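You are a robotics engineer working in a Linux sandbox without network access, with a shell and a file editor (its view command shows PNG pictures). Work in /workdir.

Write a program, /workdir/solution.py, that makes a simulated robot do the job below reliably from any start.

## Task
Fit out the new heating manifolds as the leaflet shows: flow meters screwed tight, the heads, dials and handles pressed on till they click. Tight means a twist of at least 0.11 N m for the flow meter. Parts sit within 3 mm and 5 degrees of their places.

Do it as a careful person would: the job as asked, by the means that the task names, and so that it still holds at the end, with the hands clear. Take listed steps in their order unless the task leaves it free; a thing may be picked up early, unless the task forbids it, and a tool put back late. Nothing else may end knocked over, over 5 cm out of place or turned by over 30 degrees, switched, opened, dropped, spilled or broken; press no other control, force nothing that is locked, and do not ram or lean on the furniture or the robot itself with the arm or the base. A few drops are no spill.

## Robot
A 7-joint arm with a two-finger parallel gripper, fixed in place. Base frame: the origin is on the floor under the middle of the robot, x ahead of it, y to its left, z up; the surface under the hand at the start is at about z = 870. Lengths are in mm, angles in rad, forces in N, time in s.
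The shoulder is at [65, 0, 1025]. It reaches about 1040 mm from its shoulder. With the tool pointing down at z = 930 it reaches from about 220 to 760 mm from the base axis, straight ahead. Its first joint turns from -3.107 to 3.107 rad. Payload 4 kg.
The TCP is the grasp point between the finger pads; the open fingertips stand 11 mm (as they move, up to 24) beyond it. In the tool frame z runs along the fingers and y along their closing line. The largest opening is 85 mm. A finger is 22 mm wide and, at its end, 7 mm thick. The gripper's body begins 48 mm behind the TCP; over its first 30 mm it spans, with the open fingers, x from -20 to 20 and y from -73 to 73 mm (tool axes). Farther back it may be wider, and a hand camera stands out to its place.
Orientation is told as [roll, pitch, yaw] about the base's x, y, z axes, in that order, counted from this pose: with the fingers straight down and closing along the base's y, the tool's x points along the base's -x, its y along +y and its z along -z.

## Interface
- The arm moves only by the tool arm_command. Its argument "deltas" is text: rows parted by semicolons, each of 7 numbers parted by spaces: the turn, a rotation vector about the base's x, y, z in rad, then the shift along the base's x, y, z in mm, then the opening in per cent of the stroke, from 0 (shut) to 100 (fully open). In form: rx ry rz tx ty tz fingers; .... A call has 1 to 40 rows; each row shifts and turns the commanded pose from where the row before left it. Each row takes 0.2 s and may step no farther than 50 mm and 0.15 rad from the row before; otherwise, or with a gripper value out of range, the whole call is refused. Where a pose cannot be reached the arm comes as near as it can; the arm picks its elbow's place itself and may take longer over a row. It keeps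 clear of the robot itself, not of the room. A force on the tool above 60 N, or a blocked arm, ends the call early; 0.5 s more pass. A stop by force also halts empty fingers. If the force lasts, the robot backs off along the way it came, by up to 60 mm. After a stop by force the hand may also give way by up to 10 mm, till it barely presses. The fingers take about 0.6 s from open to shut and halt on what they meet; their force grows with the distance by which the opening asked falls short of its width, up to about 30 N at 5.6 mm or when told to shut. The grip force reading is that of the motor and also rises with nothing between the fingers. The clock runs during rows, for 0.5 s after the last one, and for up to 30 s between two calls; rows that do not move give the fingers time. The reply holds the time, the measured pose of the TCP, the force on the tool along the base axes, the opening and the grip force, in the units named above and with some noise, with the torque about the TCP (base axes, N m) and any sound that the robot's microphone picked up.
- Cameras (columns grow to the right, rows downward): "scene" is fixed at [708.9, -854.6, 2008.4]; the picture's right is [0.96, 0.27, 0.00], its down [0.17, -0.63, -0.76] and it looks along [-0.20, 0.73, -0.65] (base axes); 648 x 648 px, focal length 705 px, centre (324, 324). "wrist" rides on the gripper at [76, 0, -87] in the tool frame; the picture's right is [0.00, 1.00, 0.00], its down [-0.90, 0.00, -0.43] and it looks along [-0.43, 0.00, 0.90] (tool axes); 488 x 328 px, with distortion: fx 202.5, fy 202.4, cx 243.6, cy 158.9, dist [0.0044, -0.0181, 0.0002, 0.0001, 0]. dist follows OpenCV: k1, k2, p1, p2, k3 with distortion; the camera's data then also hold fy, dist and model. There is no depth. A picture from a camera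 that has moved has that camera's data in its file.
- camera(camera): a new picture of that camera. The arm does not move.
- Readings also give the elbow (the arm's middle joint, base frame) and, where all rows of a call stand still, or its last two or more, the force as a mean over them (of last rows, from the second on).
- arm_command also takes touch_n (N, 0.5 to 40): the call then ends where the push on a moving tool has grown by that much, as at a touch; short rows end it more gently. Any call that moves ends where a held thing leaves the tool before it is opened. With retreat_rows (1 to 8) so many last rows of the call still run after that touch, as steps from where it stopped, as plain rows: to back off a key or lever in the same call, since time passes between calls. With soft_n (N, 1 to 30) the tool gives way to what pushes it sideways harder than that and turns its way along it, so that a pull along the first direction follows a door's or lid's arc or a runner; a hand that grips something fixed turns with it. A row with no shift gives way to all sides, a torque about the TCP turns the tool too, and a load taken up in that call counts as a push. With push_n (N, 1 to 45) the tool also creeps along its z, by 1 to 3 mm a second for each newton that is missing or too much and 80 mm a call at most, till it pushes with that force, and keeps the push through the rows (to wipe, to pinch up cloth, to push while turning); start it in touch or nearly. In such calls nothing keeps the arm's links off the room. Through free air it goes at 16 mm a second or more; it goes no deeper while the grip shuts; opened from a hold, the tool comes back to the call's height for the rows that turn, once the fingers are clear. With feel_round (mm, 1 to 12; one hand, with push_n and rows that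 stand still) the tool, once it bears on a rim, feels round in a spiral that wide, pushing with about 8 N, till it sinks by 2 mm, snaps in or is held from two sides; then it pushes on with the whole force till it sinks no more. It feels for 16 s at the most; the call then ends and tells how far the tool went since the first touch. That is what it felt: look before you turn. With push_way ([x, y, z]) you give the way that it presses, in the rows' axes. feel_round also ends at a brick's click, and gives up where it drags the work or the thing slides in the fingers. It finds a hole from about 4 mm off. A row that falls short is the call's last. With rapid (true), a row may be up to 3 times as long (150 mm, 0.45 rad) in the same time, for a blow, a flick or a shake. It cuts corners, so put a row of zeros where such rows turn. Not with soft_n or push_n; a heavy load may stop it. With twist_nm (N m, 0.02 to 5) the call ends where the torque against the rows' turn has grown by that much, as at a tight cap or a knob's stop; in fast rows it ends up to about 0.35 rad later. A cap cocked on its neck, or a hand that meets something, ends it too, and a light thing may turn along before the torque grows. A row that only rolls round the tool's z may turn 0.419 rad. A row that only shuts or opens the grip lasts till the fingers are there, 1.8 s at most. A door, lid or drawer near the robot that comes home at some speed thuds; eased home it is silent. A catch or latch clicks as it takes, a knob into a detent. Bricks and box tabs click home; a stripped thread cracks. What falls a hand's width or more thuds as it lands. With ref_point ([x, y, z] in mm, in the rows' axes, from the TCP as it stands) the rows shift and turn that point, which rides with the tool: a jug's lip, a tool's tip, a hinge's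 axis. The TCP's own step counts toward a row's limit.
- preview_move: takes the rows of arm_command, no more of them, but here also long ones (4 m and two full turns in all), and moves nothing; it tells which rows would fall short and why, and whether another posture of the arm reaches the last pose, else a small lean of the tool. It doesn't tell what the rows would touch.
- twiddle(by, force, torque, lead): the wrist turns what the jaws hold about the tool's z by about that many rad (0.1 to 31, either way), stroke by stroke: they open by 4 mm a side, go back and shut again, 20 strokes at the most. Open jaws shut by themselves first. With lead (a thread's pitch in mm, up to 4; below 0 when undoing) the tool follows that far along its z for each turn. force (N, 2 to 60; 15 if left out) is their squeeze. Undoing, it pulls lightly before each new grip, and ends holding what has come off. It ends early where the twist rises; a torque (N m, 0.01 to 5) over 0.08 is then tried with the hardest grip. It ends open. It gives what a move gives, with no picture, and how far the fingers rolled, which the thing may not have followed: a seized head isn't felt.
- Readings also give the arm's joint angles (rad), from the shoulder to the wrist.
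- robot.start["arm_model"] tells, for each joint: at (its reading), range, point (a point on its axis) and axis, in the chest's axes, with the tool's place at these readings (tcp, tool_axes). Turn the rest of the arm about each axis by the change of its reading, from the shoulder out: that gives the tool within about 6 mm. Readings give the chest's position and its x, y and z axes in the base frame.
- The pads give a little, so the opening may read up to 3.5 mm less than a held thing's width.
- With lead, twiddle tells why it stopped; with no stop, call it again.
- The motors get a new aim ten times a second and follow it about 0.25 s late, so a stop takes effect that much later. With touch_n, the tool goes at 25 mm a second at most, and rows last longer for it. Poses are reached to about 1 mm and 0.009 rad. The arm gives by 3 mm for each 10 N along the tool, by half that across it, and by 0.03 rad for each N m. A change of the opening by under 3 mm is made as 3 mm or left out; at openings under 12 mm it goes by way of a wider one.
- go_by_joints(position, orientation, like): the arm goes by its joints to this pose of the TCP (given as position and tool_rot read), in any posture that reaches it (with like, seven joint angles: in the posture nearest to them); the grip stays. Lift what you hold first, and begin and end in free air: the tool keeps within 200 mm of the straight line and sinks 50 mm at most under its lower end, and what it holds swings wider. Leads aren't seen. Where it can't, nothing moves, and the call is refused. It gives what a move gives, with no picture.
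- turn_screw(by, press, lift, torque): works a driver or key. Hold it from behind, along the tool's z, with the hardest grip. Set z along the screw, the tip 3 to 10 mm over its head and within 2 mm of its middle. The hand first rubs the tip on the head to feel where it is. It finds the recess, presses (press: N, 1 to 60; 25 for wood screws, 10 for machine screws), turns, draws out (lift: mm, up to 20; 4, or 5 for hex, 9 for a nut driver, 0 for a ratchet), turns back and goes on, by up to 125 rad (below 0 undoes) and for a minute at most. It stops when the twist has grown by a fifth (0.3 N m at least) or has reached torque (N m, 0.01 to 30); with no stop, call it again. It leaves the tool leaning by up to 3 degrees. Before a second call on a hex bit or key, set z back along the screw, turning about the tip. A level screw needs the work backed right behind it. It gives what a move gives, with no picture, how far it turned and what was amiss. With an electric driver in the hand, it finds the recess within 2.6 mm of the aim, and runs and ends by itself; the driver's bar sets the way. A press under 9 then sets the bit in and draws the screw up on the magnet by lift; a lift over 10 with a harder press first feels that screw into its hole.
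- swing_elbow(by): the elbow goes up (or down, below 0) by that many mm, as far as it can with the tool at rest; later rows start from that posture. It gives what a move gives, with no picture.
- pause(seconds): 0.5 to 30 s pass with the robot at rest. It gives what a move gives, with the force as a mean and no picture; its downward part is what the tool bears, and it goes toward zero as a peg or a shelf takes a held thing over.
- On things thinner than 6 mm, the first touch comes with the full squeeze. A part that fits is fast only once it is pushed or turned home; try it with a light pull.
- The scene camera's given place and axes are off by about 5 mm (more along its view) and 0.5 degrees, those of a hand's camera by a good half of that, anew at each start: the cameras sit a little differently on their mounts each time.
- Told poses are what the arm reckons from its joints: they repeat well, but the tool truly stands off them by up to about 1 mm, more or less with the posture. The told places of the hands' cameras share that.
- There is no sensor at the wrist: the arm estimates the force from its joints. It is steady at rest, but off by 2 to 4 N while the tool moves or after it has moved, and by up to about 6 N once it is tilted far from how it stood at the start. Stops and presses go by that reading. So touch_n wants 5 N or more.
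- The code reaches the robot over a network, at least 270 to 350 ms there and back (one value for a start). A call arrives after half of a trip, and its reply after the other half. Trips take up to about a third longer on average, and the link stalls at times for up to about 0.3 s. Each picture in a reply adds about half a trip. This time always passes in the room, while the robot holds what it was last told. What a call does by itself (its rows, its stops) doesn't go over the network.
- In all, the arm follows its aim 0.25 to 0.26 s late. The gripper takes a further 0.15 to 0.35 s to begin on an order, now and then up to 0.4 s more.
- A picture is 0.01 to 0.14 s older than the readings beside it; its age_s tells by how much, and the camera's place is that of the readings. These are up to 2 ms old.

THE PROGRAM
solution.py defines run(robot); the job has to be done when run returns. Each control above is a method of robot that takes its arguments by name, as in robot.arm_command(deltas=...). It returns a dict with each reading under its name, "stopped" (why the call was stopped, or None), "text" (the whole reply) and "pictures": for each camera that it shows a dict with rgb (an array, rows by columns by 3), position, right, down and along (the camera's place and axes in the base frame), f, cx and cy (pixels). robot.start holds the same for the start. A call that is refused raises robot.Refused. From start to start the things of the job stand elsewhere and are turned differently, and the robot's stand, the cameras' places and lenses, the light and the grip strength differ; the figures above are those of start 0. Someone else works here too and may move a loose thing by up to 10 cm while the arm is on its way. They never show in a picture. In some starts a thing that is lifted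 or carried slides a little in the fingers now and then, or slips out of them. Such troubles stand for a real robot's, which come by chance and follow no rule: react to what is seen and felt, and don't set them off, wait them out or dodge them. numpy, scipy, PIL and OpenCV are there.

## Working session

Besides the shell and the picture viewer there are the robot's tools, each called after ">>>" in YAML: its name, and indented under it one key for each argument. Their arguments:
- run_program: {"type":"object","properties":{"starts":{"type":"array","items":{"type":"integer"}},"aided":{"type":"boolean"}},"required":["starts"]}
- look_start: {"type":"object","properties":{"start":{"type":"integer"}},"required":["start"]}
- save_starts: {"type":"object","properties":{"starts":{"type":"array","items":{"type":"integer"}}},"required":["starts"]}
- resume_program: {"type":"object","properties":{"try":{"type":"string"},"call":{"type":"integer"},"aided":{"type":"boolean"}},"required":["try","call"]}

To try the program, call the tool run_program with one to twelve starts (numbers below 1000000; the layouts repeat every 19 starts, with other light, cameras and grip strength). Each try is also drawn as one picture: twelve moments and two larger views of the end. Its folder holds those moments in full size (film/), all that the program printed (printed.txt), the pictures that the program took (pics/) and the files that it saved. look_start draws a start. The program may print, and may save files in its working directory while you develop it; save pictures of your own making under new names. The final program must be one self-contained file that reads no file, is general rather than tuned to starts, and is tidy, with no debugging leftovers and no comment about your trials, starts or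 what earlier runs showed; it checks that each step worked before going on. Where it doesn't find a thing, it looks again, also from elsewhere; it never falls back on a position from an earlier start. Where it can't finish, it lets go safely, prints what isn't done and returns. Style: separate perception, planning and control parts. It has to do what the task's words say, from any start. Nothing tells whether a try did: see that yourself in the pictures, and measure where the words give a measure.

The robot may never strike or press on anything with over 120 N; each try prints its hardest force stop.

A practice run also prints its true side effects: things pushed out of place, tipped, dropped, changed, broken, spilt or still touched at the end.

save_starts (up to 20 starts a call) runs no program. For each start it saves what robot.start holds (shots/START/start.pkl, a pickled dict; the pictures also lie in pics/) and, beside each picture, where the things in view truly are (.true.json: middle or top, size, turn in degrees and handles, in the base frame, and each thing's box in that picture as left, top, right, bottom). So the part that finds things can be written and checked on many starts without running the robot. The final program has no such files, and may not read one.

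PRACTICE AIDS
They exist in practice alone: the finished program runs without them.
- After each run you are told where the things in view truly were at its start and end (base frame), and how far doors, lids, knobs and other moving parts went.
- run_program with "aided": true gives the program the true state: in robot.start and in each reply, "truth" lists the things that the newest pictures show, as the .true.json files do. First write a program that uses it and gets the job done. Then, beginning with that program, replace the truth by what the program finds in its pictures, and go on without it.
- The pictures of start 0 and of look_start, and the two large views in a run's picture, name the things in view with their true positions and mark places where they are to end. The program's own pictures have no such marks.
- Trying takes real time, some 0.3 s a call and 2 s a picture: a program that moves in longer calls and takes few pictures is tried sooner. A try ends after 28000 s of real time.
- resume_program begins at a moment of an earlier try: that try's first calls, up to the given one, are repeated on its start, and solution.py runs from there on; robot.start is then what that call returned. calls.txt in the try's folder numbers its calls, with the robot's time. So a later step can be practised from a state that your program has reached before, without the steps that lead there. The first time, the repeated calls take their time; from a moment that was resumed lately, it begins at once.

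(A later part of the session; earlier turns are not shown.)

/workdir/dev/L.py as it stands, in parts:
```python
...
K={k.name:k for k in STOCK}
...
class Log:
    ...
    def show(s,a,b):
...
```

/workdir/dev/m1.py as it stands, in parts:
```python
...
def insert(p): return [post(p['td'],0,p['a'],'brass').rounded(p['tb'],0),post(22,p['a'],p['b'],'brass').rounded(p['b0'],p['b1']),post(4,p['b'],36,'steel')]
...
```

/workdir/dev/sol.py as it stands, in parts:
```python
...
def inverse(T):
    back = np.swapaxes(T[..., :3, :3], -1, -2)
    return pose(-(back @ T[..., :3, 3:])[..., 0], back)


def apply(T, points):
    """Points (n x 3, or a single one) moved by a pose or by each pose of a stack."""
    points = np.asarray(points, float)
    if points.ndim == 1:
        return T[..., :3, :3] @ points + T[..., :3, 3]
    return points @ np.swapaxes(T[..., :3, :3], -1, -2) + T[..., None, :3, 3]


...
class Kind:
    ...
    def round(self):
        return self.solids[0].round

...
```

```bash
cd /workdir/dev; export OMP_NUM_THREADS=1; cat > t2.py <<'E'
from L import *
L=Log(sys.argv[1]); kind=sys.argv[2]; a,b=map(int,sys.argv[3:5])
for n,kw,r in L.sites:
    if a<=n<=b:
        M=inverse(r['M']); print(n,kw['tag'],[(apply(M@T,K[k].pivot).round().astype(int).tolist(),round(float(m),2),f) for k,T,m,f in r['parts'] if kind in k])
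E
python t2.py 20_19 insert 0 230; cat src/h_grasp.py
```

```text
46 setup [([-44, 362, 11], 0.77, False), ([-31, 124, 19], 0.82, False), ([-42, 392, 19], 0.78, False), ([161, 109, 19], 0.82, False)]
46 inspect [([-44, 362, 11], 0.77, False), ([-31, 124, 19], 0.82, False), ([-42, 392, 19], 0.78, False), ([161, 109, 19], 0.82, False)]
49 pick [([-44, 362, 11], 0.77, False), ([-42, 392, 19], 0.78, False), ([161, 109, 19], 0.82, False), ([-32, 124, 19], 0.76, False)]
69 inspect [([-44, 362, 11], 0.77, False), ([-42, 392, 19], 0.78, False), ([161, 109, 19], 0.82, False), ([-32, 124, 19], 0.76, False)]
72 pick [([-44, 362, 11], 0.77, False), ([-42, 392, 19], 0.78, False), ([161, 109, 19], 0.82, False), ([-32, 125, 19], 0.89, False)]
89 round [([-44, 362, 11], 0.77, False), ([-42, 392, 19], 0.78, False), ([161, 109, 19], 0.82, False), ([-32, 125, 19], 0.89, False)]
91 inspect [([-44, 362, 11], 0.77, False), ([-42, 392, 19], 0.78, False), ([161, 109, 19], 0.82, False), ([-32, 125, 19], 0.89, False)]
93 pick [([-44, 362, 11], 0.77, False), ([-42, 392, 19], 0.78, False), ([161, 109, 19], 0.82, False), ([-31, 124, 19], 0.74, False), ([44, -81, 80], 0.66, False)]
112 seat [([-44, 362, 11], 0.77, False), ([-42, 392, 19], 0.78, False), ([161, 109, 19], 0.82, False), ([44, -81, 80], 0.66, False), ([42, -83, 80], 0.74, True)]
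112 inspect [([-44, 362, 11], 0.77, False), ([-42, 392, 19], 0.78, False), ([161, 109, 19], 0.82, False), ([44, -81, 80], 0.66, False), ([42, -83, 80], 0.74, True)]
114 pick [([-44, 362, 11], 0.77, False), ([-42, 392, 19], 0.78, False), ([44, -81, 80], 0.66, False), ([42, -83, 80], 0.74, True), ([161, 109, 19], 0.95, False), ([220, 189, 19], 0.56, False)]
139 seat [([-44, 362, 11], 0.77, False), ([-42, 392, 19], 0.78, False), ([44, -81, 80], 0.66, False), ([42, -83, 80], 0.74, True), ([220, 189, 19], 0.56, False), ([42, -133, 80], 0.95, True)]
139 inspect [([-44, 362, 11], 0.77, False), ([-42, 392, 19], 0.78, False), ([44, -81, 80], 0.66, False), ([42, -83, 80], 0.74, True), ([220, 189, 19], 0.56, False), ([42, -133, 80], 0.95, True)]
142 pick [([-44, 362, 11], 0.77, False), ([44, -81, 80], 0.66, False), ([42, -83, 80], 0.74, True), ([220, 189, 19], 0.56, False), ([42, -133, 80], 0.95, True), ([-42, 391, 19], 0.86, False)]
160 seat [([-44, 362, 11], 0.77, False), ([44, -81, 80], 0.66, False), ([42, -83, 80], 0.74, True), ([220, 189, 19], 0.56, False), ([42, -133, 80], 0.95, True), ([42, -183, 80], 0.86, True)]
160 inspect [([-44, 362, 11], 0.77, False), ([44, -81, 80], 0.66, False), ([42, -83, 80], 0.74, True), ([220, 189, 19], 0.56, False), ([42, -133, 80], 0.95, True), ([42, -183, 80], 0.86, True)]
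162 pick [([-44, 362, 11], 0.77, False), ([44, -81, 80], 0.66, False), ([42, -83, 80], 0.74, True), ([220, 189, 19], 0.56, False), ([42, -133, 80], 0.95, True), ([42, -183, 80], 0.86, True)]
162 inspect [([-44, 362, 11], 0.77, False), ([44, -81, 80], 0.66, False), ([42, -83, 80], 0.74, True), ([220, 189, 19], 0.56, False), ([42, -133, 80], 0.95, True), ([42, -183, 80], 0.86, True)]
168 inspect [([-44, 362, 11], 0.77, False), ([44, -81, 80], 0.66, False), ([42, -83, 80], 0.74, True), ([42, -133, 80], 0.95, True), ([42, -183, 80], 0.86, True)]
173 pick [([-44, 362, 11], 0.77, False), ([44, -81, 80], 0.66, False), ([42, -83, 80], 0.74, True), ([42, -133, 80], 0.95, True), ([42, -183, 80], 0.86, True)]
173 inspect [([-44, 362, 11], 0.77, False), ([44, -81, 80], 0.66, False), ([42, -83, 80], 0.74, True), ([42, -133, 80], 0.95, True), ([42, -183, 80], 0.86, True)]
177 pick [([-44, 362, 11], 0.77, False), ([44, -81, 80], 0.66, False), ([42, -83, 80], 0.74, True), ([42, -133, 80], 0.95, True), ([42, -183, 80], 0.86, True)]
177 inspect [([-44, 362, 11], 0.77, False), ([44, -81, 80], 0.66, False), ([42, -83, 80], 0.74, True), ([42, -133, 80], 0.95, True), ([42, -183, 80], 0.86, True)]
181 pick [([-44, 362, 11], 0.77, False), ([44, -81, 80], 0.66, False), ([42, -83, 80], 0.74, True), ([42, -133, 80], 0.95, True), ([42, -183, 80], 0.86, True)]
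181 inspect [([-44, 362, 11], 0.77, False), ([44, -81, 80], 0.66, False), ([42, -83, 80], 0.74, True), ([42, -133, 80], 0.95, True), ([42, -183, 80], 0.86, True)]
184 pick [([44, -81, 80], 0.66, False), ([42, -83, 80], 0.74, True), ([42, -133, 80], 0.95, True), ([42, -183, 80], 0.86, True), ([-44, 360, 11], 0.83, False)]
201 inspect [([44, -81, 80], 0.66, False), ([42, -83, 80], 0.74, True), ([42, -133, 80], 0.95, True), ([42, -183, 80], 0.86, True), ([63, 227, 32], 0.83, False)]
205 pick [([44, -81, 80], 0.66, False), ([42, -83, 80], 0.74, True), ([42, -133, 80], 0.95, True), ([42, -183, 80], 0.86, True), ([63, 228, 32], 0.89, False)]
224 seat [([44, -81, 80], 0.66, False), ([42, -83, 80], 0.74, True), ([42, -133, 80], 0.95, True), ([42, -183, 80], 0.86, True), ([42, -233, 80], 0.89, True)]
224 inspect [([44, -81, 80], 0.66, False), ([42, -83, 80], 0.74, True), ([42, -133, 80], 0.95, True), ([42, -183, 80], 0.86, True), ([42, -233, 80], 0.89, True)]
226 pick [([44, -81, 80], 0.66, False), ([42, -83, 80], 0.74, True), ([42, -133, 80], 0.95, True), ([42, -183, 80], 0.86, True), ([42, -233, 80], 0.89, True)]


# =============================================================================
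# Planning: grips, and where to take a part with each
# =============================================================================

@dataclass(frozen=True, eq=False)
class Grip:
    """The tool's pose in a part's frame."""
    tool: np.ndarray
    width: float
    cost: float = 0.0
    fitting: bool = False

    @property
    def slant(self):
        """The angle between the fingers and the way in which the part goes on."""
        return angle_between(self.tool[:3, 2], -Z)

    def cargo(self, kind):
        """Points on the hand and on what it holds, in the tool frame."""
        return np.vstack([hand_points(int(self.width), True)[0], apply(inverse(self.tool), kind.hull)])


def pads_at(spot, approach, across, width, depth, aside=0.0):
    """The tool's pose with a spot between the pads, `depth` behind the fingertips."""
    axes = frame(approach, np.cross(across, approach))
    return pose(spot, axes) @ pose((-aside, 0, depth - fingertip(width)))


def waist_grips(kind, waist, across):
    first = waist is kind.waists[0]
    line = np.outer(np.arange(waist.low + 0.5, waist.high), Z)
    face = (line + np.outer((-0.4, 0, 0.4), np.cross(across, Z) * waist.flat)[:, None]).reshape(-1, 3)
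    if first:
        yield Grip(pads_at(Z * kind.tips, -Z, across, waist.width, 0), waist.width, 0, True)
    middles = line.mean(0) + np.outer((0,) if len(line) < 25 else (-9, 0, 9), Z)
    depths = (2.5, 4, 5.5, 8) if waist.flat else (3, 6.5, 10.5, 16)
    for middle, slant, depth, aside in itertools.product(
            middles, np.radians(np.arange(0, 181, 15)), depths, (-7, -4, 0, 4, 7)):
        approach = rotation_by(np.abs(across) * slant) @ -Z
        tool = pads_at(middle, approach, across, waist.width, depth, aside)
        x, _, z = apply(inverse(tool), face).T
        z = fingertip(waist.width) - z
        inset = np.minimum.reduce([PAD_WIDTH / 2 - np.abs(x), z, PAD_LENGTH - z])
        held = np.sum(ramp(inset, 0, 2) if waist.flat else ramp(inset, 1, 5)) / 3
        if held > 4:
            lever = norm(face[inset > 0].mean(0) - kind.pivot)
            fitting = first and slant <= kind.slant and kind is not METER
            yield Grip(tool, waist.width, waist.cost + 12 / held + lever / 40, fitting)


def end_grips(kind, across):
    """Grips from end to end. A meter is taken level as it lies, and askew to get into a narrow place."""
    length = kind.hull[:, 2].max()
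    swings = (0,) if kind.round else np.radians(np.arange(-60, 61, 15))
    slope, skews, depths, asides = 0, (0,), (0.5, 3, 5.5, 10), (-6, 0, 6)
    if kind is METER:
        slope, skews = np.radians(90 - kind.lying), np.arange(-5, 6) * 0.09
        depths, asides = (2.5, 5, 9), np.arange(-4, 5) * 2.0
    for swing, skew, depth, aside in itertools.product(swings, skews, depths, asides):
        offset, askew = abs(aside) + max(abs(skew) * length / 2 - 5, 0), np.hypot(skew, slope)
        if offset < 10.5:
            width, level = round(length * np.cos(askew) + 12 * askew), rotation_by(X * slope)
            tool = pads_at(Z * length / 2, level @ rotation_by(Z * swing) @ -Y,
                           level @ rotation_by(Y * skew) @ across, width, depth, aside)
            yield Grip(tool, width, 1.0 + 10 / (depth + 3) + offset / 8 + 4 * abs(skew))


@lru_cache(maxsize=None)
def grips_for(kind):
    """Ways to hold a part, apart from turning it about its own axis."""
    def fits(grip):
        points, berths = hand_points(int(grip.width + 2))
        return np.all(clearance(kind.solids, apply(grip.tool, points), 8.0) > berths)

    grips = []
    for side in (1, -1):
        grips += end_grips(kind, side * Z)
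        for waist in kind.waists:
            grips += waist_grips(kind, waist, side * np.array(waist.across, float))
    return [grip for grip in grips if fits(grip)]


@dataclass(eq=False)
class Landing:
    """Where a held part is to go. `manner` is 'fit', 'hole' or 'flat'."""
    pose: np.ndarray
    manner: str
    cost: float
    path: np.ndarray = None
    posture: np.ndarray = None


@dataclass(eq=False)
class Pick:
    """How a part is taken. The path runs from free air, by way of a pose close by, to the grip."""
    grip: Grip
    opening: int
    path: np.ndarray
    way_out: np.ndarray
    posture: np.ndarray
    landing: Landing
    cost: float


@dataclass(eq=False)
class Shove:
    """How a part is pushed along with the shut fingertips. The path ends behind it."""
    path: np.ndarray
    posture: np.ndarray
    shift: np.ndarray
    cost: float


def gap_cost(gap):
    """The risk of passing this close to something."""
    return np.where(gap > 0.3, 6 * np.exp(-gap / 2.2), np.inf)


class Planner:
    """Chooses how to take a part, and where to put it so that it comes nearer to being fitted."""

    TRANSFER = 3.0      # the cost of one more pick
    LYING = 9.5         # the cost of the picks that follow once a part is left on its side
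    STANDOFF = 45.0
    LIMB = 62.0         # how near to anything the middle line of the arm may come
    RUN_UP = 4.0        # how far behind a part the fingertips come down to push it
    RELEASE = 9         # how much wider than a part the fingers open to let it go

    def __init__(self, kinematics, site, router):
        self.kinematics, self.site, self.router = kinematics, site, router

    @staticmethod
    def gaps(solids, tools, opening, coarse=False):
        points, berths = hand_points(int(min(opening, STROKE)), coarse)
        return (clearance(solids, apply(tools, points), 16.0) - berths).min(-1)

    def hazards(self, part):
        """What the hand must keep clear of. Floors are left a little low: fingertips may skim them."""
        return [solid.moved(pose(-3.5 * Z)) if solid.half[0] > 80 and solid.half[2] < 40 else solid
                for solid in self.site.obstacles([part])]

    def wrist_clear(self, tools):
        wrists = apply(tools, -Z * self.kinematics.hand)
        return clearance(self.site.furniture(), wrists, 80.0) > self.LIMB

    def tip_heights(self, tools, widths):
        """How far the lowest corner of the fingertips stands over the floor under it."""
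        corners = np.array([(x, y, 0) for x in (-11, 11) for y in (-1, 1)], float)
        widths = np.broadcast_to(widths, len(tools))[:, None, None]
        corners = corners * (X + Y * (widths / 2 + 5)) + Z * fingertip(widths)
        corners = corners @ np.swapaxes(tools[:, :3, :3], 1, 2) + tools[:, None, :3, 3]
        return (corners[..., 2] - self.site.floor(corners)).min(-1)

    def free_spots(self, part):
        """A few bare places on the bench, far from everything and easy to reach, with their costs."""
        spots = self.site.bare
        room = clearance(self.site.obstacles([part])[1:], spots + Z * 15, 110.0)
        radius = norm((spots - self.kinematics.shoulder)[:, :2])
        cost = (110 - room) / 40 + np.abs(radius - 520) / 150 + norm(spots - part.middle) / 900
        chosen = []
        for i in np.argsort(cost):
            if room[i] > 48 and all(norm(spots[i] - spots[j]) > 70 for j in chosen):
                chosen.append(i)
        return spots[chosen[:6]], cost[chosen[:6]]

    def rests(self, part, seat, attitude=None):
        """Poses in which the part could be left, as (poses, manners, costs).

        A part that is held awkwardly may at a pinch be put down in its present attitude.
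        Leaving it as it has lain before gains nothing.
        """
        kind, spins = part.kind, turn(Z, circle(24))
        options = [] if seat is None else [((seat.pose @ spins)[::1 if kind.round else 12], 'fit', 0.0)]
        others = self.site.part_solids([part])
        for stand, play in self.site.holes(kind):
            crowding = 60 - clearance(others, apply(stand, kind.pivot))
            if crowding < 29:
                options.append((stand @ spins, 'hole', self.TRANSFER + crowding / 15 + 0.5 * (play < 2)))
        for spot, cost in zip(*self.free_spots(part)):
            shaky = 0 if not kind.shoulder else 45 / kind.shank
            options.append((self.site.rest(kind, spot, circle(24), 0), 'flat',
                            self.TRANSFER + 0.4 * cost + shaky))
            lying = self.site.rest(kind, spot, circle(12), np.radians(kind.lying))
            options.append((np.concatenate([lying, lying @ turn(Z, np.pi)]), 'flat',
                            self.LYING + 0.4 * cost))
            if attitude is not None:
                level = pose(rotation=attitude[:3, :3]) @ pose(-kind.pivot)
                lift = Z * -apply(level, kind.hull)[:, 2].min()
                options.append((pose(spot + lift) @ spins @ level, 'flat', self.LYING + 4.5 + cost))
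        poses = np.concatenate([poses for poses, _, _ in options])
        manners = np.concatenate([[manner] * len(poses) for poses, manner, _ in options])
        costs = np.concatenate([[cost] * len(poses) for poses, _, cost in options])
        onward = self.next_strain(kind, poses)
        for old in part.history + [part.pose]:
            onward += 3 * ((norm(apply(poses - old, kind.pivot)) < 40) & (poses[:, :3, 2] @ old[:3, 2] > 0.9))
        return poses, manners, costs + np.where(manners == 'fit', 0, onward)

    def next_strain(self, kind, poses):
        """How awkward it will be to take the part on from each of these rests."""
        slants = np.where(poses[:, 2, 2] > 0.9, 0, np.pi / 4)
        tools = [poses @ turn(Z, spin) @ turn(X, slants) @ pads_at(kind.pivot, -Z, side, 30, 8)
                 for spin in (0, np.pi) for side in (X, -X)]
        tools = np.array(tools)
        ease = self.kinematics.ease(tools)
        ease[tools[..., 2, 2] > -0.4] = np.inf
        ease += gap_cost(self.gaps(self.site.furniture()[1:], tools, 50, True))
        return np.minimum(ease.min(0), 20)

    def landing(self, part, grip, rests, limit=np.inf):
        """The best place to take a part to in this grip, or None."""
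        poses, manners, costs = rests
        tools = poses @ grip.tool
        lean = angle_between(tools[:, :3, 2], -Z)
        costs = costs + 2.5 * np.maximum(lean - 0.7, 0) + 0.3 * lean + 0.4 * (tools[:, 2, 0] < -0.3)
        usable = (costs < limit) & (lean < 1.45) & (np.abs(tools[:, 2, 1]) < 0.2) & self.wrist_clear(tools)
        usable &= ((manners != 'fit') | grip.fitting) & (self.tip_heights(tools, grip.width) > 1.2)
        if not usable.any():
            return None
        poses, manners, tools, costs = poses[usable], manners[usable], tools[usable], costs[usable]
        costs = costs + self.kinematics.ease(tools)
        solids, best = self.hazards(part), None
        order = np.argsort(costs)[:np.sum(costs < limit)]
        for batch in np.array_split(order, len(order) // 16 + 1):
            batch = batch[costs[batch] < limit]
            batch = batch[self.gaps(solids, tools[batch], grip.width + self.RELEASE, True) > 0]
            gaps = self.gaps(solids, tools[batch], grip.width + self.RELEASE)
            for cost, i in sorted(zip(costs[batch] + gap_cost(gaps), batch)):
                if cost < limit:
                    near = shifted(tools[i], Z * (self.STANDOFF - 10))
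                    path = np.array([self.router.aloft(near, grip.cargo(part.kind)), near, tools[i]])
                    joints = self.run_in(path, solids, grip.width + self.RELEASE)
                    if joints is not None:
                        best, limit = Landing(poses[i], manners[i], cost, path, joints), cost
        return best

    def run_in(self, path, solids, opening):
        """The posture in which to begin a path, or None if the path can't be run."""
        steps = np.concatenate([np.linspace(path[0], path[1], 4), np.linspace(path[1], path[2], 3)[1:]])
        joints = self.kinematics.follow(steps)
        if joints is None or self.gaps(solids, steps[:-1], opening, True).min() < 0.3:
            return None
        if clearance(solids, self.kinematics.limbs(joints), 80.0).min() < self.LIMB:
            return None
        if clearance(self.kinematics.body, apply(steps, hand_points(85, True)[0])).min() < 15:
            return None
        return joints[0]

    def way_in(self, part, tool, opening, solids):
        """The direction from which the open hand comes best, and the gap on that way."""
        ways = np.array([-tool[:3, 2], Z])
        tools = shifted(tool, ways[:, None] * np.array([7, 15, 25, 36, self.STANDOFF])[:, None])
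        gaps = self.gaps(solids, tools, opening).min(1)
        gaps[self.gaps(part.solids, tools, opening).min(1) < 1] = 0
        choice = np.argmax(np.minimum(gaps, 6) + (0.5, 0))
        return ways[choice], gaps[choice]

    def way_out(self, part, tool, width, solids):
        """The direction in which the held part comes free best, and how deep it rubs on that way."""
        if self.site.standing(part):
            return Z, 0.0
        ways = np.vstack([Z, unit(Z + heading(circle(8)) * 0.5), unit(Z + heading(circle(8)) * 1.3)])
        moves = ways[:, None] * np.array([4, 9, 15, 23, 33, self.STANDOFF])[:, None]
        rubs = np.maximum(self.rubs(part, moves, solids).max(1),
                          1 - self.gaps(solids, shifted(tool, moves), width, True).min(1))
        choice = np.argmin(rubs + 2.5 * (1 - ways[:, 2]))
        return ways[choice], rubs[choice]

    @staticmethod
    def rubs(part, moves, solids):
        """How deep a part would rub on these solids after each of these moves."""
        skin = apply(part.pose, part.kind.skin)
        touching = np.minimum(clearance(solids, skin, 5.0), 1.5)
        return np.maximum(touching - clearance(solids, skin + moves[..., None, :], 5.0), 0).max(-1)

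    def pick(self, part, seat):
        """The best way to take a part on toward its seat (or, with none, out of the way), or None."""
        kind, grips = part.kind, grips_for(part.kind)
        rests = self.rests(part, seat)
        solids = self.hazards(part)
        spins = part.pose @ turn(Z, circle(36 if kind.round else 2))
        tools = (spins[:, None] @ np.array([grip.tool for grip in grips])).reshape(-1, 4, 4)
        numbers = np.tile(np.arange(len(grips)), len(spins))
        lean = angle_between(tools[:, :3, 2], -Z)
        usable = (lean < 1.2) & (np.abs(tools[:, 2, 1]) < 0.5) & self.wrist_clear(tools)
        widths = np.array([grip.width for grip in grips])[numbers]
        usable[usable] = self.tip_heights(tools[usable], widths[usable]) > 1.2
        tools, numbers, lean = tools[usable], numbers[usable], lean[usable]
        costs = np.array([grip.cost for grip in grips])[numbers] + self.kinematics.ease(tools)
        costs += 2.5 * np.maximum(lean - 0.7, 0) + 0.3 * lean + 2 * np.abs(tools[:, 2, 1])
        costs += 0.4 * (tools[:, 2, 0] < -0.3)
        for tool in part.shunned:
            costs += 2 * (norm(turn_between(tool, tools)) < 0.3) * (norm((tools - tool)[:, :3, 3]) < 15)
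        bounds = costs + np.array([self.least_onward(grip) for grip in grips])[numbers]

        best, limit, landings = None, 32.0, {}
        order = np.argsort(bounds)[:np.sum(bounds < limit)]
        for batch in np.array_split(order, len(order) // 60 + 1):
            options = self.clear_grips(batch[bounds[batch] < limit], tools, numbers, grips, solids)
            for risk, i, opening in sorted(options, key=lambda option: option[0] + bounds[option[1]]):
                if bounds[i] + risk >= limit - 0.1:
                    break
                grip = grips[numbers[i]]
                if grip not in landings:
                    landings[grip] = self.landing(part, grip, rests, limit - grip.cost)
                if landings[grip] is None or costs[i] + risk + landings[grip].cost >= limit - 0.1:
                    continue
                way_in, gap = self.way_in(part, tools[i], opening, solids)
                way_out, rub = self.way_out(part, tools[i], grip.width, solids)
                cost = costs[i] + risk + landings[grip].cost + 0.5 * gap_cost(gap) + 0.4 * rub + 0.15 * rub ** 2
                if cost < limit:
                    near = shifted(tools[i], way_in * self.STANDOFF)
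                    path = np.array([self.router.aloft(near, hand_points(opening, True)[0]), near, tools[i]])
                    joints = self.run_in(path, solids, opening)
                    if joints is not None:
                        best = Pick(grip, opening, path, way_out, joints, landings[grip], cost)
                        limit = cost
        return best

    def least_onward(self, grip):
        """A lower bound on the cost of what follows a pick in this grip."""
        if grip.fitting:
            return 0.3 * grip.slant
        standing = self.TRANSFER + 2.5 * max(grip.slant - 0.7, 0) + 0.3 * grip.slant
        return standing if grip.slant < 1.45 else self.LYING

    def clear_grips(self, batch, tools, numbers, grips, solids):
        """Those of a batch of tool poses that touch nothing, as (risk, index, opening)."""
        options = []
        widths = np.array([grips[number].width for number in numbers[batch]])
        for width in set(widths):
            group = batch[widths == width]
            group = group[self.gaps(solids, tools[group], width, True) > 0]
            shut = self.gaps(solids, tools[group], width)
            group, shut = group[shut > 0.3], shut[shut > 0.3]
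            for play, risk in ((16, 0.0), (9, 0.5), (5, 1.8)):
                opening = int(min(width + play, STROKE))
                risks = risk + gap_cost(np.minimum(shut, self.gaps(solids, tools[group], opening)))
                options += [(r, i, opening) for r, i in zip(risks, group) if np.isfinite(r)]
                better = risks > risk + 0.6
                group, shut = group[better], shut[better]
        return options

    def shove(self, part, limit):
        """The best way to push a part to where a pick costs less than the limit, or None."""
        site, solids, start = self.site, self.hazards(part), part.pose
        moves = heading(yaw_of(site.manifold) + circle(24))[:, None] * np.arange(20, 81, 10)[:, None]
        ends = part.middle + moves
        rubs = np.maximum.accumulate(self.rubs(part, moves, solids), 1)
        now, then = (apply(inverse(site.bench), points)[..., 0] for points in (part.middle, ends))
        safe = (rubs < 5) & (then > min(now - 3, 100)) & (site.floor(ends) == site.floor(part.middle))
        costs = rubs + norm(moves) / 25 - clearance(solids[1:], ends + Z * 15, 70.0) / 8
        shoves, tried = [], []
        for shift in moves[safe][np.argsort(costs[safe])]:
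            if len(shoves) < 5 and len(tried) < 20 and all(norm(shift - other) > 19 for other in tried):
                tried.append(shift)
                shoves += filter(None, [self.fingertips_behind(part, shift, solids)])
        best = None
        for shove in shoves:
            part.pose = shifted(start, shove.shift)
            pick = self.pick(part, None)
            part.pose = start
            cost = (pick.cost if pick else 40) + norm(shove.shift) / 25 + shove.cost / 3
            if cost < limit:
                best, limit = shove, cost
        return best

    def fingertips_behind(self, part, shift, solids):
        """How the shut fingertips can be set behind a part and moved by this shift, or None."""
        way, floor = unit(shift), self.site.floor(part.middle)
        leans = np.vstack([-Z] + [unit(heading(yaw_of(self.site.bench) + circle(4)) * slope - Z)
                                  for slope in (0.3, 0.7)])
        tools = (pose(part.middle, frame(leans, way))[:, None] @ turn(Z, circle(4))).reshape(-1, 4, 4)
        tools = tools @ pose(-Z * fingertip(0))
        points, berths = hand_points(0)
        tips = points[(berths == 0) & (points[:, 2] > 0)][::3]
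        tools = shifted(tools, Z * (floor - apply(tools, tips)[..., 2].min(1))[:, None])
        heights = np.arange(2.5, apply(part.pose, part.kind.hull)[:, 2].max() - floor - 4, 4)
        tools = shifted(tools[np.isfinite(self.kinematics.ease(tools)), None], np.outer(heights, Z))
        tools = shifted(tools.reshape(-1, 1, 4, 4), np.outer(np.arange(0, -66, -3), way))
        gaps = clearance(part.solids, apply(tools, tips), 5.0).min(-1)
        first = np.argmax(gaps > self.RUN_UP - 1, 1)
        tools, bites = tools[np.arange(len(first)), first], -gaps.min(1)
        tools, bites = tools[bites > 2], bites[bites > 2]
        sweeps = shifted(tools[:, None], np.linspace(0 * way, shift + self.RUN_UP * way, 5))
        costs = self.kinematics.ease(tools) + 3 * angle_between(tools[:, :3, 2], -Z) + 8 / bites
        costs += (apply(tools, tips)[..., 2].min(1) - floor) / 8
        costs += gap_cost(self.gaps(solids, sweeps, 0, True).min(1))
        for i in np.argsort(costs)[:min(np.isfinite(costs).sum(), 8)]:
            near = shifted(tools[i], -tools[i, :3, 2] * self.STANDOFF)
            path = np.array([self.router.aloft(near, hand_points(0, True)[0]), near, tools[i]])
            if self.gaps(solids, sweeps[i], 0).min() > 1.5:
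                joints = self.run_in(path, solids + part.solids, 0)
                if joints is not None:
                    return Shove(path, joints, shift, costs[i])
        return None

    def adjusted(self, part, pick, change):
        """The last two poses of a pick's path once the part is known better, or (None, None)."""
        tool = change @ pick.path[2]
        tool = shifted(tool, Z * max(1.2 - self.tip_heights(tool[None], pick.grip.width)[0], 0))
        if self.gaps(self.hazards(part), tool, pick.opening) < -0.7:
            return None, None
        return shifted(tool, (pick.path[1] - pick.path[2])[:3, 3]), tool

    def still_lands(self, part, grip, before, landing):
        """Whether a landing planned for one grip will do for another."""
        tool = landing.pose @ grip.tool
        return grip is before or (
            norm(turn_between(before.tool, grip.tool)) < 0.2
            and self.gaps(self.hazards(part), tool, grip.width + self.RELEASE) > 0
            and self.tip_heights(tool[None], grip.width)[0] > 0.5
            and np.isfinite(self.kinematics.ease(tool)))

    def way_off(self, part, tool, opening):
        """The shift that draws the open fingers clear of a part."""
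        way = self.way_in(part, tool, int(opening), self.hazards(part))[0]
        return way * self.STANDOFF
```

```bash
cd /workdir/dev; sed -n 136,160p ../runs/020_start19/trace.txt | cut -c1-200; cat src/g_motion.py src/j_arm.py
```

```text
655 1432s plan head[-112,-338,19] t90 m0.89 TRUE[-0.1,0.2,-0.1] t90 c6.0 w40/56 sl60 lean30 -> flat0 [58, -420] 1.3s
660 1442s   TROUBLE in advance Trouble the valve head is not where it was at [-84, -336, 68] ['take', 'reach_for']
665 1452s   ROUND valve head  head[-112,-338,19] t90 m0.89
668 1459s plan meter[171,-47,14] t98 m0.86 TRUE[0.7,0.4,-0.4] t91 c9.9 w27/43 sl75 lean23 -> hole0 [-75, 227] 0.8s
676 1476s   reach TRUE[0.5,0.1,0.7] t91 short 1.2
684 1490s   TROUBLE in advance Trouble no way through the air at [-61, 162, 275] ['carry', 'approach']
684 1490s   PUT ASIDE
684 1490s   REPLAN hole [-75, 167, 13]
690 1509s plan meter[134,166,14] t98 m0.98 TRUE[1.5,-0.2,-0.4] t99 c8.9 w17/33 sl60 lean38 -> hole0 [63, 227] 1.0s
699 1533s   reach TRUE[0.7,-0.8,1.1] t99 short 0.9
707 1548s   inhand same TRUE[0.2,0.3,0.1] t0
709 1554s   lowered -0.0 snap
715 1566s plan meter[62,228,37] t0 m0.90 TRUE[1.2,0.6,-0.7] t0 c0.4 w27/43 sl0 lean0 -> fit0 [-42, -58] 0.4s
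723 1585s   reach TRUE[-0.2,1.4,0.6] t0 short 0.9
731 1603s   inhand same TRUE[0.7,0.5,0.5] t1
733 1608s   lowered 4.5 
740 1722s   screw_in True 0.2  3.77
742 1724s   seat 8 True TRUE[1.4,-0.0,-0.6] t0
746 1730s plan meter[-63,-519,14] t98 m0.93 TRUE[0.5,-0.1,-0.4] t98 c8.0 w27/43 sl60 lean38 -> hole0 [63, 227] 0.8s
753 1748s   reach TRUE[0.2,0.5,0.4] t98 short 1.5
760 1763s   inhand same TRUE[0.4,-0.6,-0.4] t1
762 1770s   lowered -0.4 
767 1778s plan meter[62,228,37] t0 m0.95 TRUE[1.3,0.1,-0.7] t0 c0.4 w27/43 sl0 lean0 -> fit0 [-42, -108] 0.5s
775 1796s   reach TRUE[0.5,1.2,0.7] t0 short 0.4
782 1809s   inhand same TRUE[1.4,0.4,0.5] t0


# =============================================================================
# Planning: postures, routes and points of view
# =============================================================================

class Kinematics:
    """The arm's geometry, as told at the start."""

    SWIVELS = np.array([0, 0.2, -0.2, 0.45, -0.45, 0.75, -0.75])

    def __init__(self, start):
        model = start['arm_model']
        chest = pose(start['chest position'], np.array(start['chest axes']).T)
        self.at = np.array(model['at'])
        self.points = apply(chest, model['point'])
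        self.axes = unit(np.array(model['axis']) @ chest[:3, :3].T)
        tool_axes = Rotation.from_matrix(np.array(model['tool_axes']).T).as_matrix()
        self.tool = chest @ pose(model['tcp'], tool_axes)
        self.low, self.high = np.array(model['range']).T + [[0.07], [-0.07]]
        self.low[3], self.low[5] = 0.2, 0.2
        self.shoulder = np.array([*self.points[0, :2], self.points[1, 2]])
        chain = np.vstack([self.points[[1, 3, 5]], self.tool[:3, 3]])
        self.upper, self.fore, self.hand = norm(np.diff(chain, axis=0))
        self.body = [post(130, 600, self.shoulder[2] + 70, at=self.shoulder[:2]), MAST]
        self.barred = [(MAST_HEAD, 170.0)]      # balls that the elbow has to keep out of

    def forward(self, joints):
        """The tool's pose, and a point on each joint's axis with that axis."""
        T = np.eye(4)
        points, axes = [], []
        for i, (point, axis) in enumerate(zip(self.points, self.axes)):
            spin = rotation_by(np.multiply.outer(joints[..., i] - self.at[i], axis))
            T = T @ pose(point - spin @ point, spin)
            points.append(apply(T, point))
            axes.append(T[..., :3, :3] @ axis)
        return T @ self.tool, np.stack(points, -2), np.stack(axes, -2)

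    def guesses(self, tools):
        """Nearly right postures for each pose, one for each swivel of the elbow."""
        tools = tools[..., None, :, :]
        reach = tools[..., :3, 3] - self.hand * tools[..., :3, 2] - self.shoulder
        length, along = norm(reach)[..., None], unit(reach)
        above = unit(Z - along * along[..., 2:])
        cosine = np.clip((self.upper ** 2 + length ** 2 - self.fore ** 2)
                         / (2 * self.upper * length), -1, 1)
        swivel = self.SWIVELS[:, None]
        upper = cosine * along + np.sqrt(1 - cosine ** 2) * (
            np.cos(swivel) * above + np.sin(swivel) * np.cross(along, above))
        sign = np.where(np.sum(upper[..., :2] * along[..., :2], -1) < 0, -1, 1)
        q1 = np.arctan2(sign * upper[..., 1], sign * upper[..., 0])
        q2 = sign * np.arccos(np.clip(upper[..., 2], -1, 1))
        axes = (turn(Z, q1) @ turn(Y, q2))[..., :3, :3]
        fore = np.einsum('...ji,...j->...i', axes, unit(reach - self.upper * upper))
        q3, q4 = -np.arctan2(fore[..., 1], fore[..., 0]), np.arccos(np.clip(fore[..., 2], -1, 1))
        axes = axes @ (turn(Z, -q3) @ turn(Y, q4))[..., :3, :3]
        rest = np.swapaxes(axes, -1, -2) @ tools[..., :3, :3] * (-1, -1, 1)
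        return np.stack([q1, q2, q3, q4, -np.arctan2(rest[..., 1, 2], rest[..., 0, 2]),
                         np.arccos(np.clip(rest[..., 2, 2], -1, 1)),
                         -np.arctan2(rest[..., 2, 1], -rest[..., 2, 0])], -1)

    def upper_arm(self, joints):
        lean = joints[..., 1:2]
        return self.upper * (heading(joints[..., 0]) * np.sin(lean) + Z * np.cos(lean))

    def bar(self, joints):
        """Keeps the elbow away, from now on, from where it is in this posture."""
        self.barred.append((self.shoulder + self.upper_arm(joints), 25.0))

    def elbow_room(self, joints):
        """Clearance of the upper arm from the mast, and of the elbow from where it is barred."""
        arm = self.upper_arm(joints)
        return np.min([norm(self.shoulder + arm - centre) - radius for centre, radius in self.barred]
                      + [MAST.distance(self.shoulder + share * arm) - 55 for share in (0.6, 0.8, 1)], 0)

    def strain(self, joints):
        """How awkward a posture is; infinite beyond the limits."""
        room = np.minimum(joints - self.low, self.high - joints)
        room = np.concatenate([room, self.elbow_room(joints)[..., None] / 100], -1)
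        cost = np.sum(np.maximum(0.3 - room, 0), -1) * 3
        cost = cost + 0.6 * np.abs(joints[..., 2]) + 0.15 * np.abs(joints[..., 4])
        return np.where((room.min(-1) < 0) | (np.abs(joints[..., 2]) > 1.5), np.inf, cost)

    def ease(self, tools):
        """The least strain with which each pose is reached."""
        return self.strain(self.guesses(tools)).min(-1)

    def solve(self, tools, joints):
        """Exact postures near the given ones; not a number where there is none."""
        joints = joints.copy()
        weights = np.array([1, 1, 0.3, 1, 1, 1, 1])
        for _ in range(12):
            now, points, axes = self.forward(joints)
            error = np.concatenate([(tools - now)[..., :3, 3] / 300, turn_between(now, tools)], -1)
            if np.abs(error).max() < 2e-4:
                break
            swings = np.cross(axes, now[..., None, :3, 3] - points) / 300
            jacobian = np.concatenate([swings, axes], -1) * weights[:, None]
            square = np.swapaxes(jacobian, -1, -2) @ jacobian + 2e-4 * np.eye(6)
            step = (jacobian @ np.linalg.solve(square, error[..., None]))[..., 0] * weights
            joints += np.clip(step, -0.3, 0.3)
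        return np.where(np.abs(error).max(-1, keepdims=True) < 1e-3, joints, np.nan)

    def follow(self, tools, near=None):
        """Postures with one swivel for a short run of poses, or None."""
        options = self.guesses(tools)
        cost = self.strain(options).max(0) + 2 * np.abs(np.diff(options, axis=0)).sum(0).max(-1)
        if near is not None:
            cost = cost + 0.1 * np.abs(options[0] - near).max(-1)
        for choice in np.argsort(cost)[:3]:
            if np.isfinite(cost[choice]):
                joints = self.solve(tools, options[:, choice])
                if np.all(np.isfinite(self.strain(joints))) \
                        and np.abs(joints - joints[0]).max() < 1.5:
                    return joints
        return None

    def limbs(self, joints):
        """Centres of balls of about 55 mm radius that cover the arm."""
        tool, points, _ = self.forward(joints)
        elbow, wrist = points[..., 3, :], points[..., 5, :]
        runs = [np.linspace(points[..., 1, :], elbow, 6)[2:], np.linspace(elbow, wrist, 7)[1:],
                [apply(tool, (0, 0, -260))]]
        return np.moveaxis(np.concatenate(runs), 0, -2)


class Router:
    """Finds ways through the free air above the work."""

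    MARGIN = 18.0

    def __init__(self, kinematics, site):
        self.kinematics, self.site = kinematics, site
        self.random = np.random.default_rng(0)

    def room(self, joints, points):
        """Clearance of the arm, and of these points that ride with the tool."""
        tool = self.kinematics.forward(joints)[0]
        limbs = clearance(self.site.furniture(), self.kinematics.limbs(joints), 120.0) - 55
        return np.min([self.headroom(tool, points), limbs.min(-1),
                       self.kinematics.elbow_room(joints) + self.MARGIN], 0)

    def headroom(self, tools, points):
        solids = self.site.skyline() + self.kinematics.body
        return clearance(solids, apply(tools, points), 30.0).min(-1)

    def aloft(self, tool, points):
        """The pose above this one, and out from between the knobs, from which the arm may swing."""
        bench = self.site.bench
        deep = max(apply(inverse(bench) @ tool, points)[:, 0].max() + 6 - BENCH_DEPTH, 0)
        tools = shifted(tool, np.outer(np.arange(0, 200, 10), Z) - deep * bench[:3, 0])
        roofs = [solid for solid in self.site.skyline() if solid.half[2] < 200]
        clear = clearance(roofs, apply(tools, points), 30.0).min(-1) > self.MARGIN + 2
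        return tools[clear.argmax()] if clear.any() else tools[-1]

    def route(self, start, goal, points):
        """Postures between which the joints may turn evenly; none if no way is found."""
        ends = self.room(np.array([start, goal]), points)

        def free(a, b):
            path = np.linspace(a, b, int(np.abs(b - a).max() / 0.05) + 2)
            slack = np.minimum(ends[0] - 3 + 60 * np.abs(path - start).max(1),
                               ends[1] - 3 + 60 * np.abs(path - goal).max(1))
            return np.all(self.room(path, points) >= np.minimum(self.MARGIN, slack))

        if free(start, goal):
            return [goal]
        count = 240
        spread = np.outer(np.linspace(0.1, 1, count), (0.3, 0.6, 0.3, 0.7, 0.8, 0.7, 1))
        vias = start + np.outer(self.random.uniform(0, 1, count), goal - start)
        vias += spread * self.random.normal(size=(count, 7))
        vias = np.clip(vias, self.kinematics.low, self.kinematics.high)
        vias = vias[self.room(vias, points) > self.MARGIN + 5]
        places = self.kinematics.forward(np.vstack([start, goal, vias]))[0][:, :3, 3]
        cost = norm(vias - start) + norm(vias - goal)
        cost += (norm(places[2:] - places[0]) + norm(places[2:] - places[1])) / 150
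        cost += np.maximum(-apply(inverse(self.site.bench), places[2:])[:, 0], 0) / 30
        firsts, lasts = [], []
        for via in vias[np.argsort(cost)[:60]]:
            there, onward = free(start, via), free(via, goal)
            if there and onward:
                return [via, goal]
            firsts += [via] * bool(there)
            lasts += [via] * bool(onward)
        for first, last in itertools.product(firsts[:8], lasts[:8]):
            if free(first, last):
                return [first, last, goal]
        return []

    def outlooks(self, target, distance, joints, points, side=Z, upward=None, blockers=()):
        """Postures from which the hand's camera sees the target, the best first.

        `side` is where the camera had best stand as seen from the target, and
        `upward` the way in which the top of the picture had best point.
        """
        sides = np.vstack([Z] + [Z * np.cos(lean) + heading(circle(12)) * np.sin(lean)
                                 for lean in (0.22, 0.45, 0.7, 0.95)])
        around = target + np.vstack([heading(circle(6)) * 12, Z * 5])
        shut = np.array([hidden(blockers, target + distance * s, around).mean() for s in sides])
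        cameras, costs = [], []
        for further, aim in itertools.product((1, 1.25, 1.6), (0, 0.25, 0.5, -0.3)):
            base = pose(target + sides * distance * further, frame(-sides, X + 0.01 * Y))
            cameras.append(base[:, None] @ turn(Z, circle(16)) @ turn(X, -aim))
            cost = 2.5 * angle_between(sides, side) + 6 * shut + 3 * (further - 1)
            costs.append(np.repeat(cost + 0.5 * abs(aim - 0.15), 16))
        cameras, cost = np.reshape(cameras, (-1, 4, 4)), np.concatenate(costs)
        if upward is not None:
            cost += angle_between(-cameras[:, :3, 1], upward)
        tools = cameras @ inverse(CAMERA_MOUNT)
        options = self.kinematics.guesses(tools)
        efforts = 0.5 * self.kinematics.strain(options) + 0.25 * np.abs(options - joints).max(-1)
        cost += efforts.min(1)
        order = np.argsort(cost)[:np.isfinite(cost).sum()]
        for batch in np.array_split(order, len(order) // 40 + 1):
            batch = batch[self.headroom(tools[batch], points) > self.MARGIN]
            for index in batch:
                posture = self.kinematics.solve(tools[index], options[index, efforts[index].argmin()])
                if np.isfinite(self.kinematics.strain(posture) + posture.sum()) \
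                        and self.room(posture, points) > self.MARGIN:
                    yield posture


# =============================================================================
# Control: the arm
# =============================================================================

class Trouble(Exception):
    """A step did not work out; the job may go on in another way."""


class Refusal(Trouble):
    """The robot did not take an order."""


class Slip(Trouble):
    """The held part has left the fingers."""


class Miss(Trouble):
    """The held part did not go on its seat."""


FINGERS_DOWN = np.diag([-1.0, 1.0, -1.0])


class Arm:
    """The robot's controls, with its latest readings."""

    def __init__(self, robot):
        self.robot = robot
        self.reading = robot.start
        self.asked = STROKE
        self.correction = np.eye(4)
        self.holding = False
        self.sounds = ''

    @property
    def tool(self):
        axes = Rotation.from_euler('xyz', self.reading['tool_rot']).as_matrix() @ FINGERS_DOWN
        return pose(self.reading['position'], axes)

    @property
    def joints(self):
        return np.array(self.reading['joint angles'], float)

    @property
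    def opening(self):
        return float(np.clip(self.reading['grip_width'], 0, STROKE))

    @property
    def force(self):
        return np.array(self.reading['ft_force'], float)

    @property
    def clicked(self):
        """Whether a catch has been heard to take, and not to let go again."""
        return max(self.sounds.rfind('snap'), self.sounds.rfind('click')) > self.sounds.rfind('pop')

    @property
    def stopped(self):
        return self.reading['stopped'] or ''

    def send(self, control, **arguments):
        try:
            self.reading = getattr(self.robot, control)(**arguments)
        except self.robot.Refused as refusal:
            raise Refusal(f'{control} was refused: {refusal}') from refusal
        self.sounds += str(self.reading.get('heard') or '')
        if self.holding and ('left the tool' in self.stopped or self.opening < 3):
            self.holding = False
            raise Slip('the part slipped out of the fingers')

    def rows(self, steps, **options):
        """Runs rows of (turn, shift) with the opening last asked."""
        text = ';'.join(' '.join(f'{value:.5f}' for value in (*step, self.asked / STROKE * 100))
                        for step in steps)
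        self.send('arm_command', deltas=text, **options)

    def glide(self, *goals, step=30.0, **options):
        """Takes the tool in straight lines through these poses, by at most `step` for each row."""
        changes = [np.r_[turn_between(a, b), (b - a)[:3, 3]] for a, b in zip((self.tool, *goals), goals)]
        counts = np.array([max(norm(change[:3]) / 0.1, norm(change[3:]) / step, 1) for change in changes])
        counts = np.ceil(counts * min(1, (40 - len(goals)) / counts.sum())).astype(int)
        self.rows([change / count for change, count in zip(changes, counts) for _ in range(count)],
                  **options)

    def shift(self, offset, **options):
        self.glide(shifted(self.tool, offset), **options)

    def hold(self, count, **options):
        self.rows([np.zeros(6)] * count, **options)

    def set_opening(self, opening):
        self.asked = float(np.clip(opening, 0, STROKE))
        self.hold(2)

    def swing(self, tool, joints):
        """Takes the arm by its joints to a posture, in which the tool has this pose."""
        angles = Rotation.from_matrix(tool[:3, :3] @ FINGERS_DOWN).as_euler('xyz')
        self.send('go_by_joints', position=tool[:3, 3].tolist(), orientation=angles.tolist(),
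                  like=joints.tolist())

    def look(self):
        picture = self.robot.camera(camera='wrist')['pictures']['wrist']
        return View(picture, self.tool, self.opening, self.correction)

    def look_from_afar(self):
        return View(self.robot.camera(camera='scene')['pictures']['scene'])


class Pilot:
    """Takes the arm through free air."""

    def __init__(self, arm, router):
        self.arm, self.router, self.kinematics = arm, router, router.kinematics
        self.cargo = None

    @property
    def points(self):
        """What rides with the tool."""
        return hand_points(round(self.arm.asked), True)[0] if self.cargo is None else self.cargo

    def rise(self):
        goal = self.router.aloft(self.arm.tool, self.points)
        if norm((goal - self.arm.tool)[:3, 3]) > 1:
            self.arm.glide(goal)

    def travel(self, posture):
        """Takes the arm to a posture. Where the robot refuses a way, it tries another in shorter strides."""
        for stride in (1.1, 0.6, 0.35):
            self.rise()
            route = self.router.route(self.arm.joints, posture, self.points)
            with suppress(Refusal):
                for goal in route:
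                    self.swing(goal, stride)
                if route:
                    return
        self.kinematics.bar(posture)
        raise Trouble('no way through the air')

    def swing(self, goal, stride):
        start = self.arm.joints
        count = int(np.abs(goal - start).max() / stride) + 1
        for joints in np.linspace(start, goal, count + 1)[1:]:
            self.arm.swing(self.kinematics.forward(joints)[0], joints)
            if self.arm.stopped:
                raise Trouble(f'the arm was stopped: {self.arm.stopped}')

    def approach(self, posture, path, opening=None):
        """Goes to the head of a path, and along it to the pose close by its end."""
        if opening is not None:
            self.arm.set_opening(opening)
        self.travel(posture)
        self.arm.glide(path[0], path[1])
        if self.arm.stopped or norm((self.arm.tool - path[1])[:3, 3]) > 6:
            raise Trouble('the hand did not get there')

    def view(self, target, distance, side=Z, upward=None, blockers=()):
        """Takes a picture of a point, or returns None if there is no place to take it from."""
        self.rise()
        postures = self.router.outlooks(target, distance, self.arm.joints, self.points, side, upward, blockers)
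        for posture in itertools.islice(postures, 0, 20, 4):
            try:
                self.travel(posture)
                return self.arm.look()
            except Trouble:
                continue
        return None
```

```bash
cd /workdir/dev; export OMP_NUM_THREADS=1; python - <<'E'
from L import *
L=Log('20_19'); L.show(676,690)
for n in range(676,690):
    name,kw,r=L.calls[n]
    if name=='go_by_joints': print(n,np.round(kw['like'],2), r if isinstance(r,str) else r['joint angles'])
E
grep -c "no way" ../runs/019_*/trace.txt ../runs/020_*/trace.txt; python - <<'E'
import sys; sys.path.insert(0,'/workdir/dev')
from L import *
for d in sorted(glob.glob('/workdir/runs/019_*')+glob.glob('/workdir/runs/020_*')):
    t=d.split('/')[-1].replace('_start','_'); L=Log(t)
    ref=[(n,r[:110]) for n,(name,kw,r) in L.calls.items() if isinstance(r,str)]
    print(t,len(ref),sorted(set(r for n,r in ref))[:3])
E
```

```text
676 arm_co {'touch_n': 8.0} [157.9 -45.6  30.3] z [ 0.4  -0.04 -0.92] F [1.5, 1.2, 2.8] w 43.8 {"joints allow a turn about the tool's z of": [4.014, -4.363]}
677 arm_co {} [158.  -45.9  30.6] z [ 0.4  -0.05 -0.92] F [1.2, 1.9, 2.2] w 26.9 {"joints allow a turn about the tool's z of": [4.014, -4.363]}
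678 arm_co {'touch_n': 18} [157.5 -45.1  76. ] z [ 0.4  -0.04 -0.92] F [1.6, 0.9, -1.2] w 26.9 {"joints allow a turn about the tool's z of": [3.84, -4.189]}
679 arm_co {} [157.6 -44.9 135.6] z [ 0.4  -0.05 -0.92] F [0.4, 1.5, -0.8] w 26.9 {"joints allow a turn about the tool's z of": [3.316, -4.189]}
680 go_by_ {} [ 91.   29.7 200.9] z [ 0.55  0.01 -0.84] F [-0.8, 1.7, 1.5] w 26.9 {}
681 go_by_ {} [ 14.3  76.7 246.3] z [ 0.67  0.14 -0.73] F [0.7, 1.0, -0.6] w 26.9 {}
682 go_by_ {} [-61.5  99.6 270.8] z [ 0.74  0.32 -0.59] F [0.5, 1.1, 0.9] w 26.9 {}
683 go_by_ {} [-60.8 161.9 274.7] z [ 0.61  0.38 -0.7 ] F [1.2, 0.1, 1.2] w 26.9 {}
684 go_by_joints refused it found no way there; nothing moved
685 arm_co {'touch_n': 7.0} [-60.6 162.7 126.6] z [ 0.61  0.38 -0.7 ] F [-0.1, -0.7, 0.0] w 26.9 {'out of reach, approached as far as the arm can': 'row 22 (row 22: joint 4 at its end (1 is at the shoulder); short by 8.0 mm and 0.0 rad)', "joints 
686 arm_co {} [-60.3 162.6 126.8] z [ 0.6   0.38 -0.7 ] F [0.1, -0.1, 0.8] w 36.4 {"joints allow a turn about the tool's z of": [6.283, -5.061]}
687 arm_co {} [-87.3 145.7 158.3] z [ 0.6   0.38 -0.7 ] F [0.5, 1.5, -0.6] w 36.4 {"joints allow a turn about the tool's z of": [5.585, -3.316]}
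688 go_by_ {} [ 33.7  38.  194.6] z [ 0.43  0.01 -0.91] F [-0.7, 2.4, 0.7] w 36.4 {}
689 go_by_ {} [135.4  85.  137.4] z [ 0.   -0.05 -1.  ] F [0.8, 1.6, -0.2] w 36.4 {}
690 camera 
680 [ 1.09 -0.03 -0.03  1.98  0.27  0.66 -0.08] [0.967, -0.03, -0.15, 1.974, 0.274, 0.66, -0.086]
681 [ 1.32 -0.3  -0.04  2.14  0.42  0.62  0.11] [1.279, -0.302, -0.059, 2.143, 0.387, 0.613, 0.148]
682 [ 1.55 -0.57 -0.05  2.31  0.56  0.58  0.31] [1.555, -0.569, -0.045, 2.311, 0.564, 0.585, 0.3]
683 [ 1.84 -0.42  0.1   2.14  0.49  0.71  0.58] [1.81, -0.415, 0.091, 2.14, 0.463, 0.698, 0.606]
684 [ 2.13 -0.27  0.25  1.97  0.41  0.83  0.86] refused it found no way there; nothing moved
688 [ 1.25 -0.09  0.06  1.97  0.21  0.85  1.17] [1.312, -0.087, 0.126, 1.977, 0.223, 0.853, 1.155]
689 [1.12 0.5  0.   1.33 0.05 1.34 1.23] [1.154, 0.494, 0.051, 1.328, 0.03, 1.335, 1.253]
../runs/019_start0/trace.txt:0
../runs/019_start10/trace.txt:0
../runs/019_start12/trace.txt:0
../runs/019_start17/trace.txt:0
../runs/019_start3/trace.txt:0
../runs/019_start6/trace.txt:0
../runs/019_start7/trace.txt:0
../runs/019_start8/trace.txt:0
../runs/020_start19/trace.txt:1
../runs/020_start27/trace.txt:0
../runs/020_start28/trace.txt:0
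../runs/020_start32/trace.txt:0
../runs/020_start34/trace.txt:0
../runs/020_start35/trace.txt:0
../runs/020_start36/trace.txt:0
../runs/020_start37/trace.txt:0
019_0 0 []
019_10 0 []
019_12 0 []
019_17 0 []
019_3 0 []
019_6 0 []
019_7 0 []
019_8 0 []
020_19 1 ['refused it found no way there; nothing moved']
020_27 0 []
020_28 0 []
020_32 0 []
020_34 0 []
020_35 0 []
020_36 0 []
020_37 0 []
```

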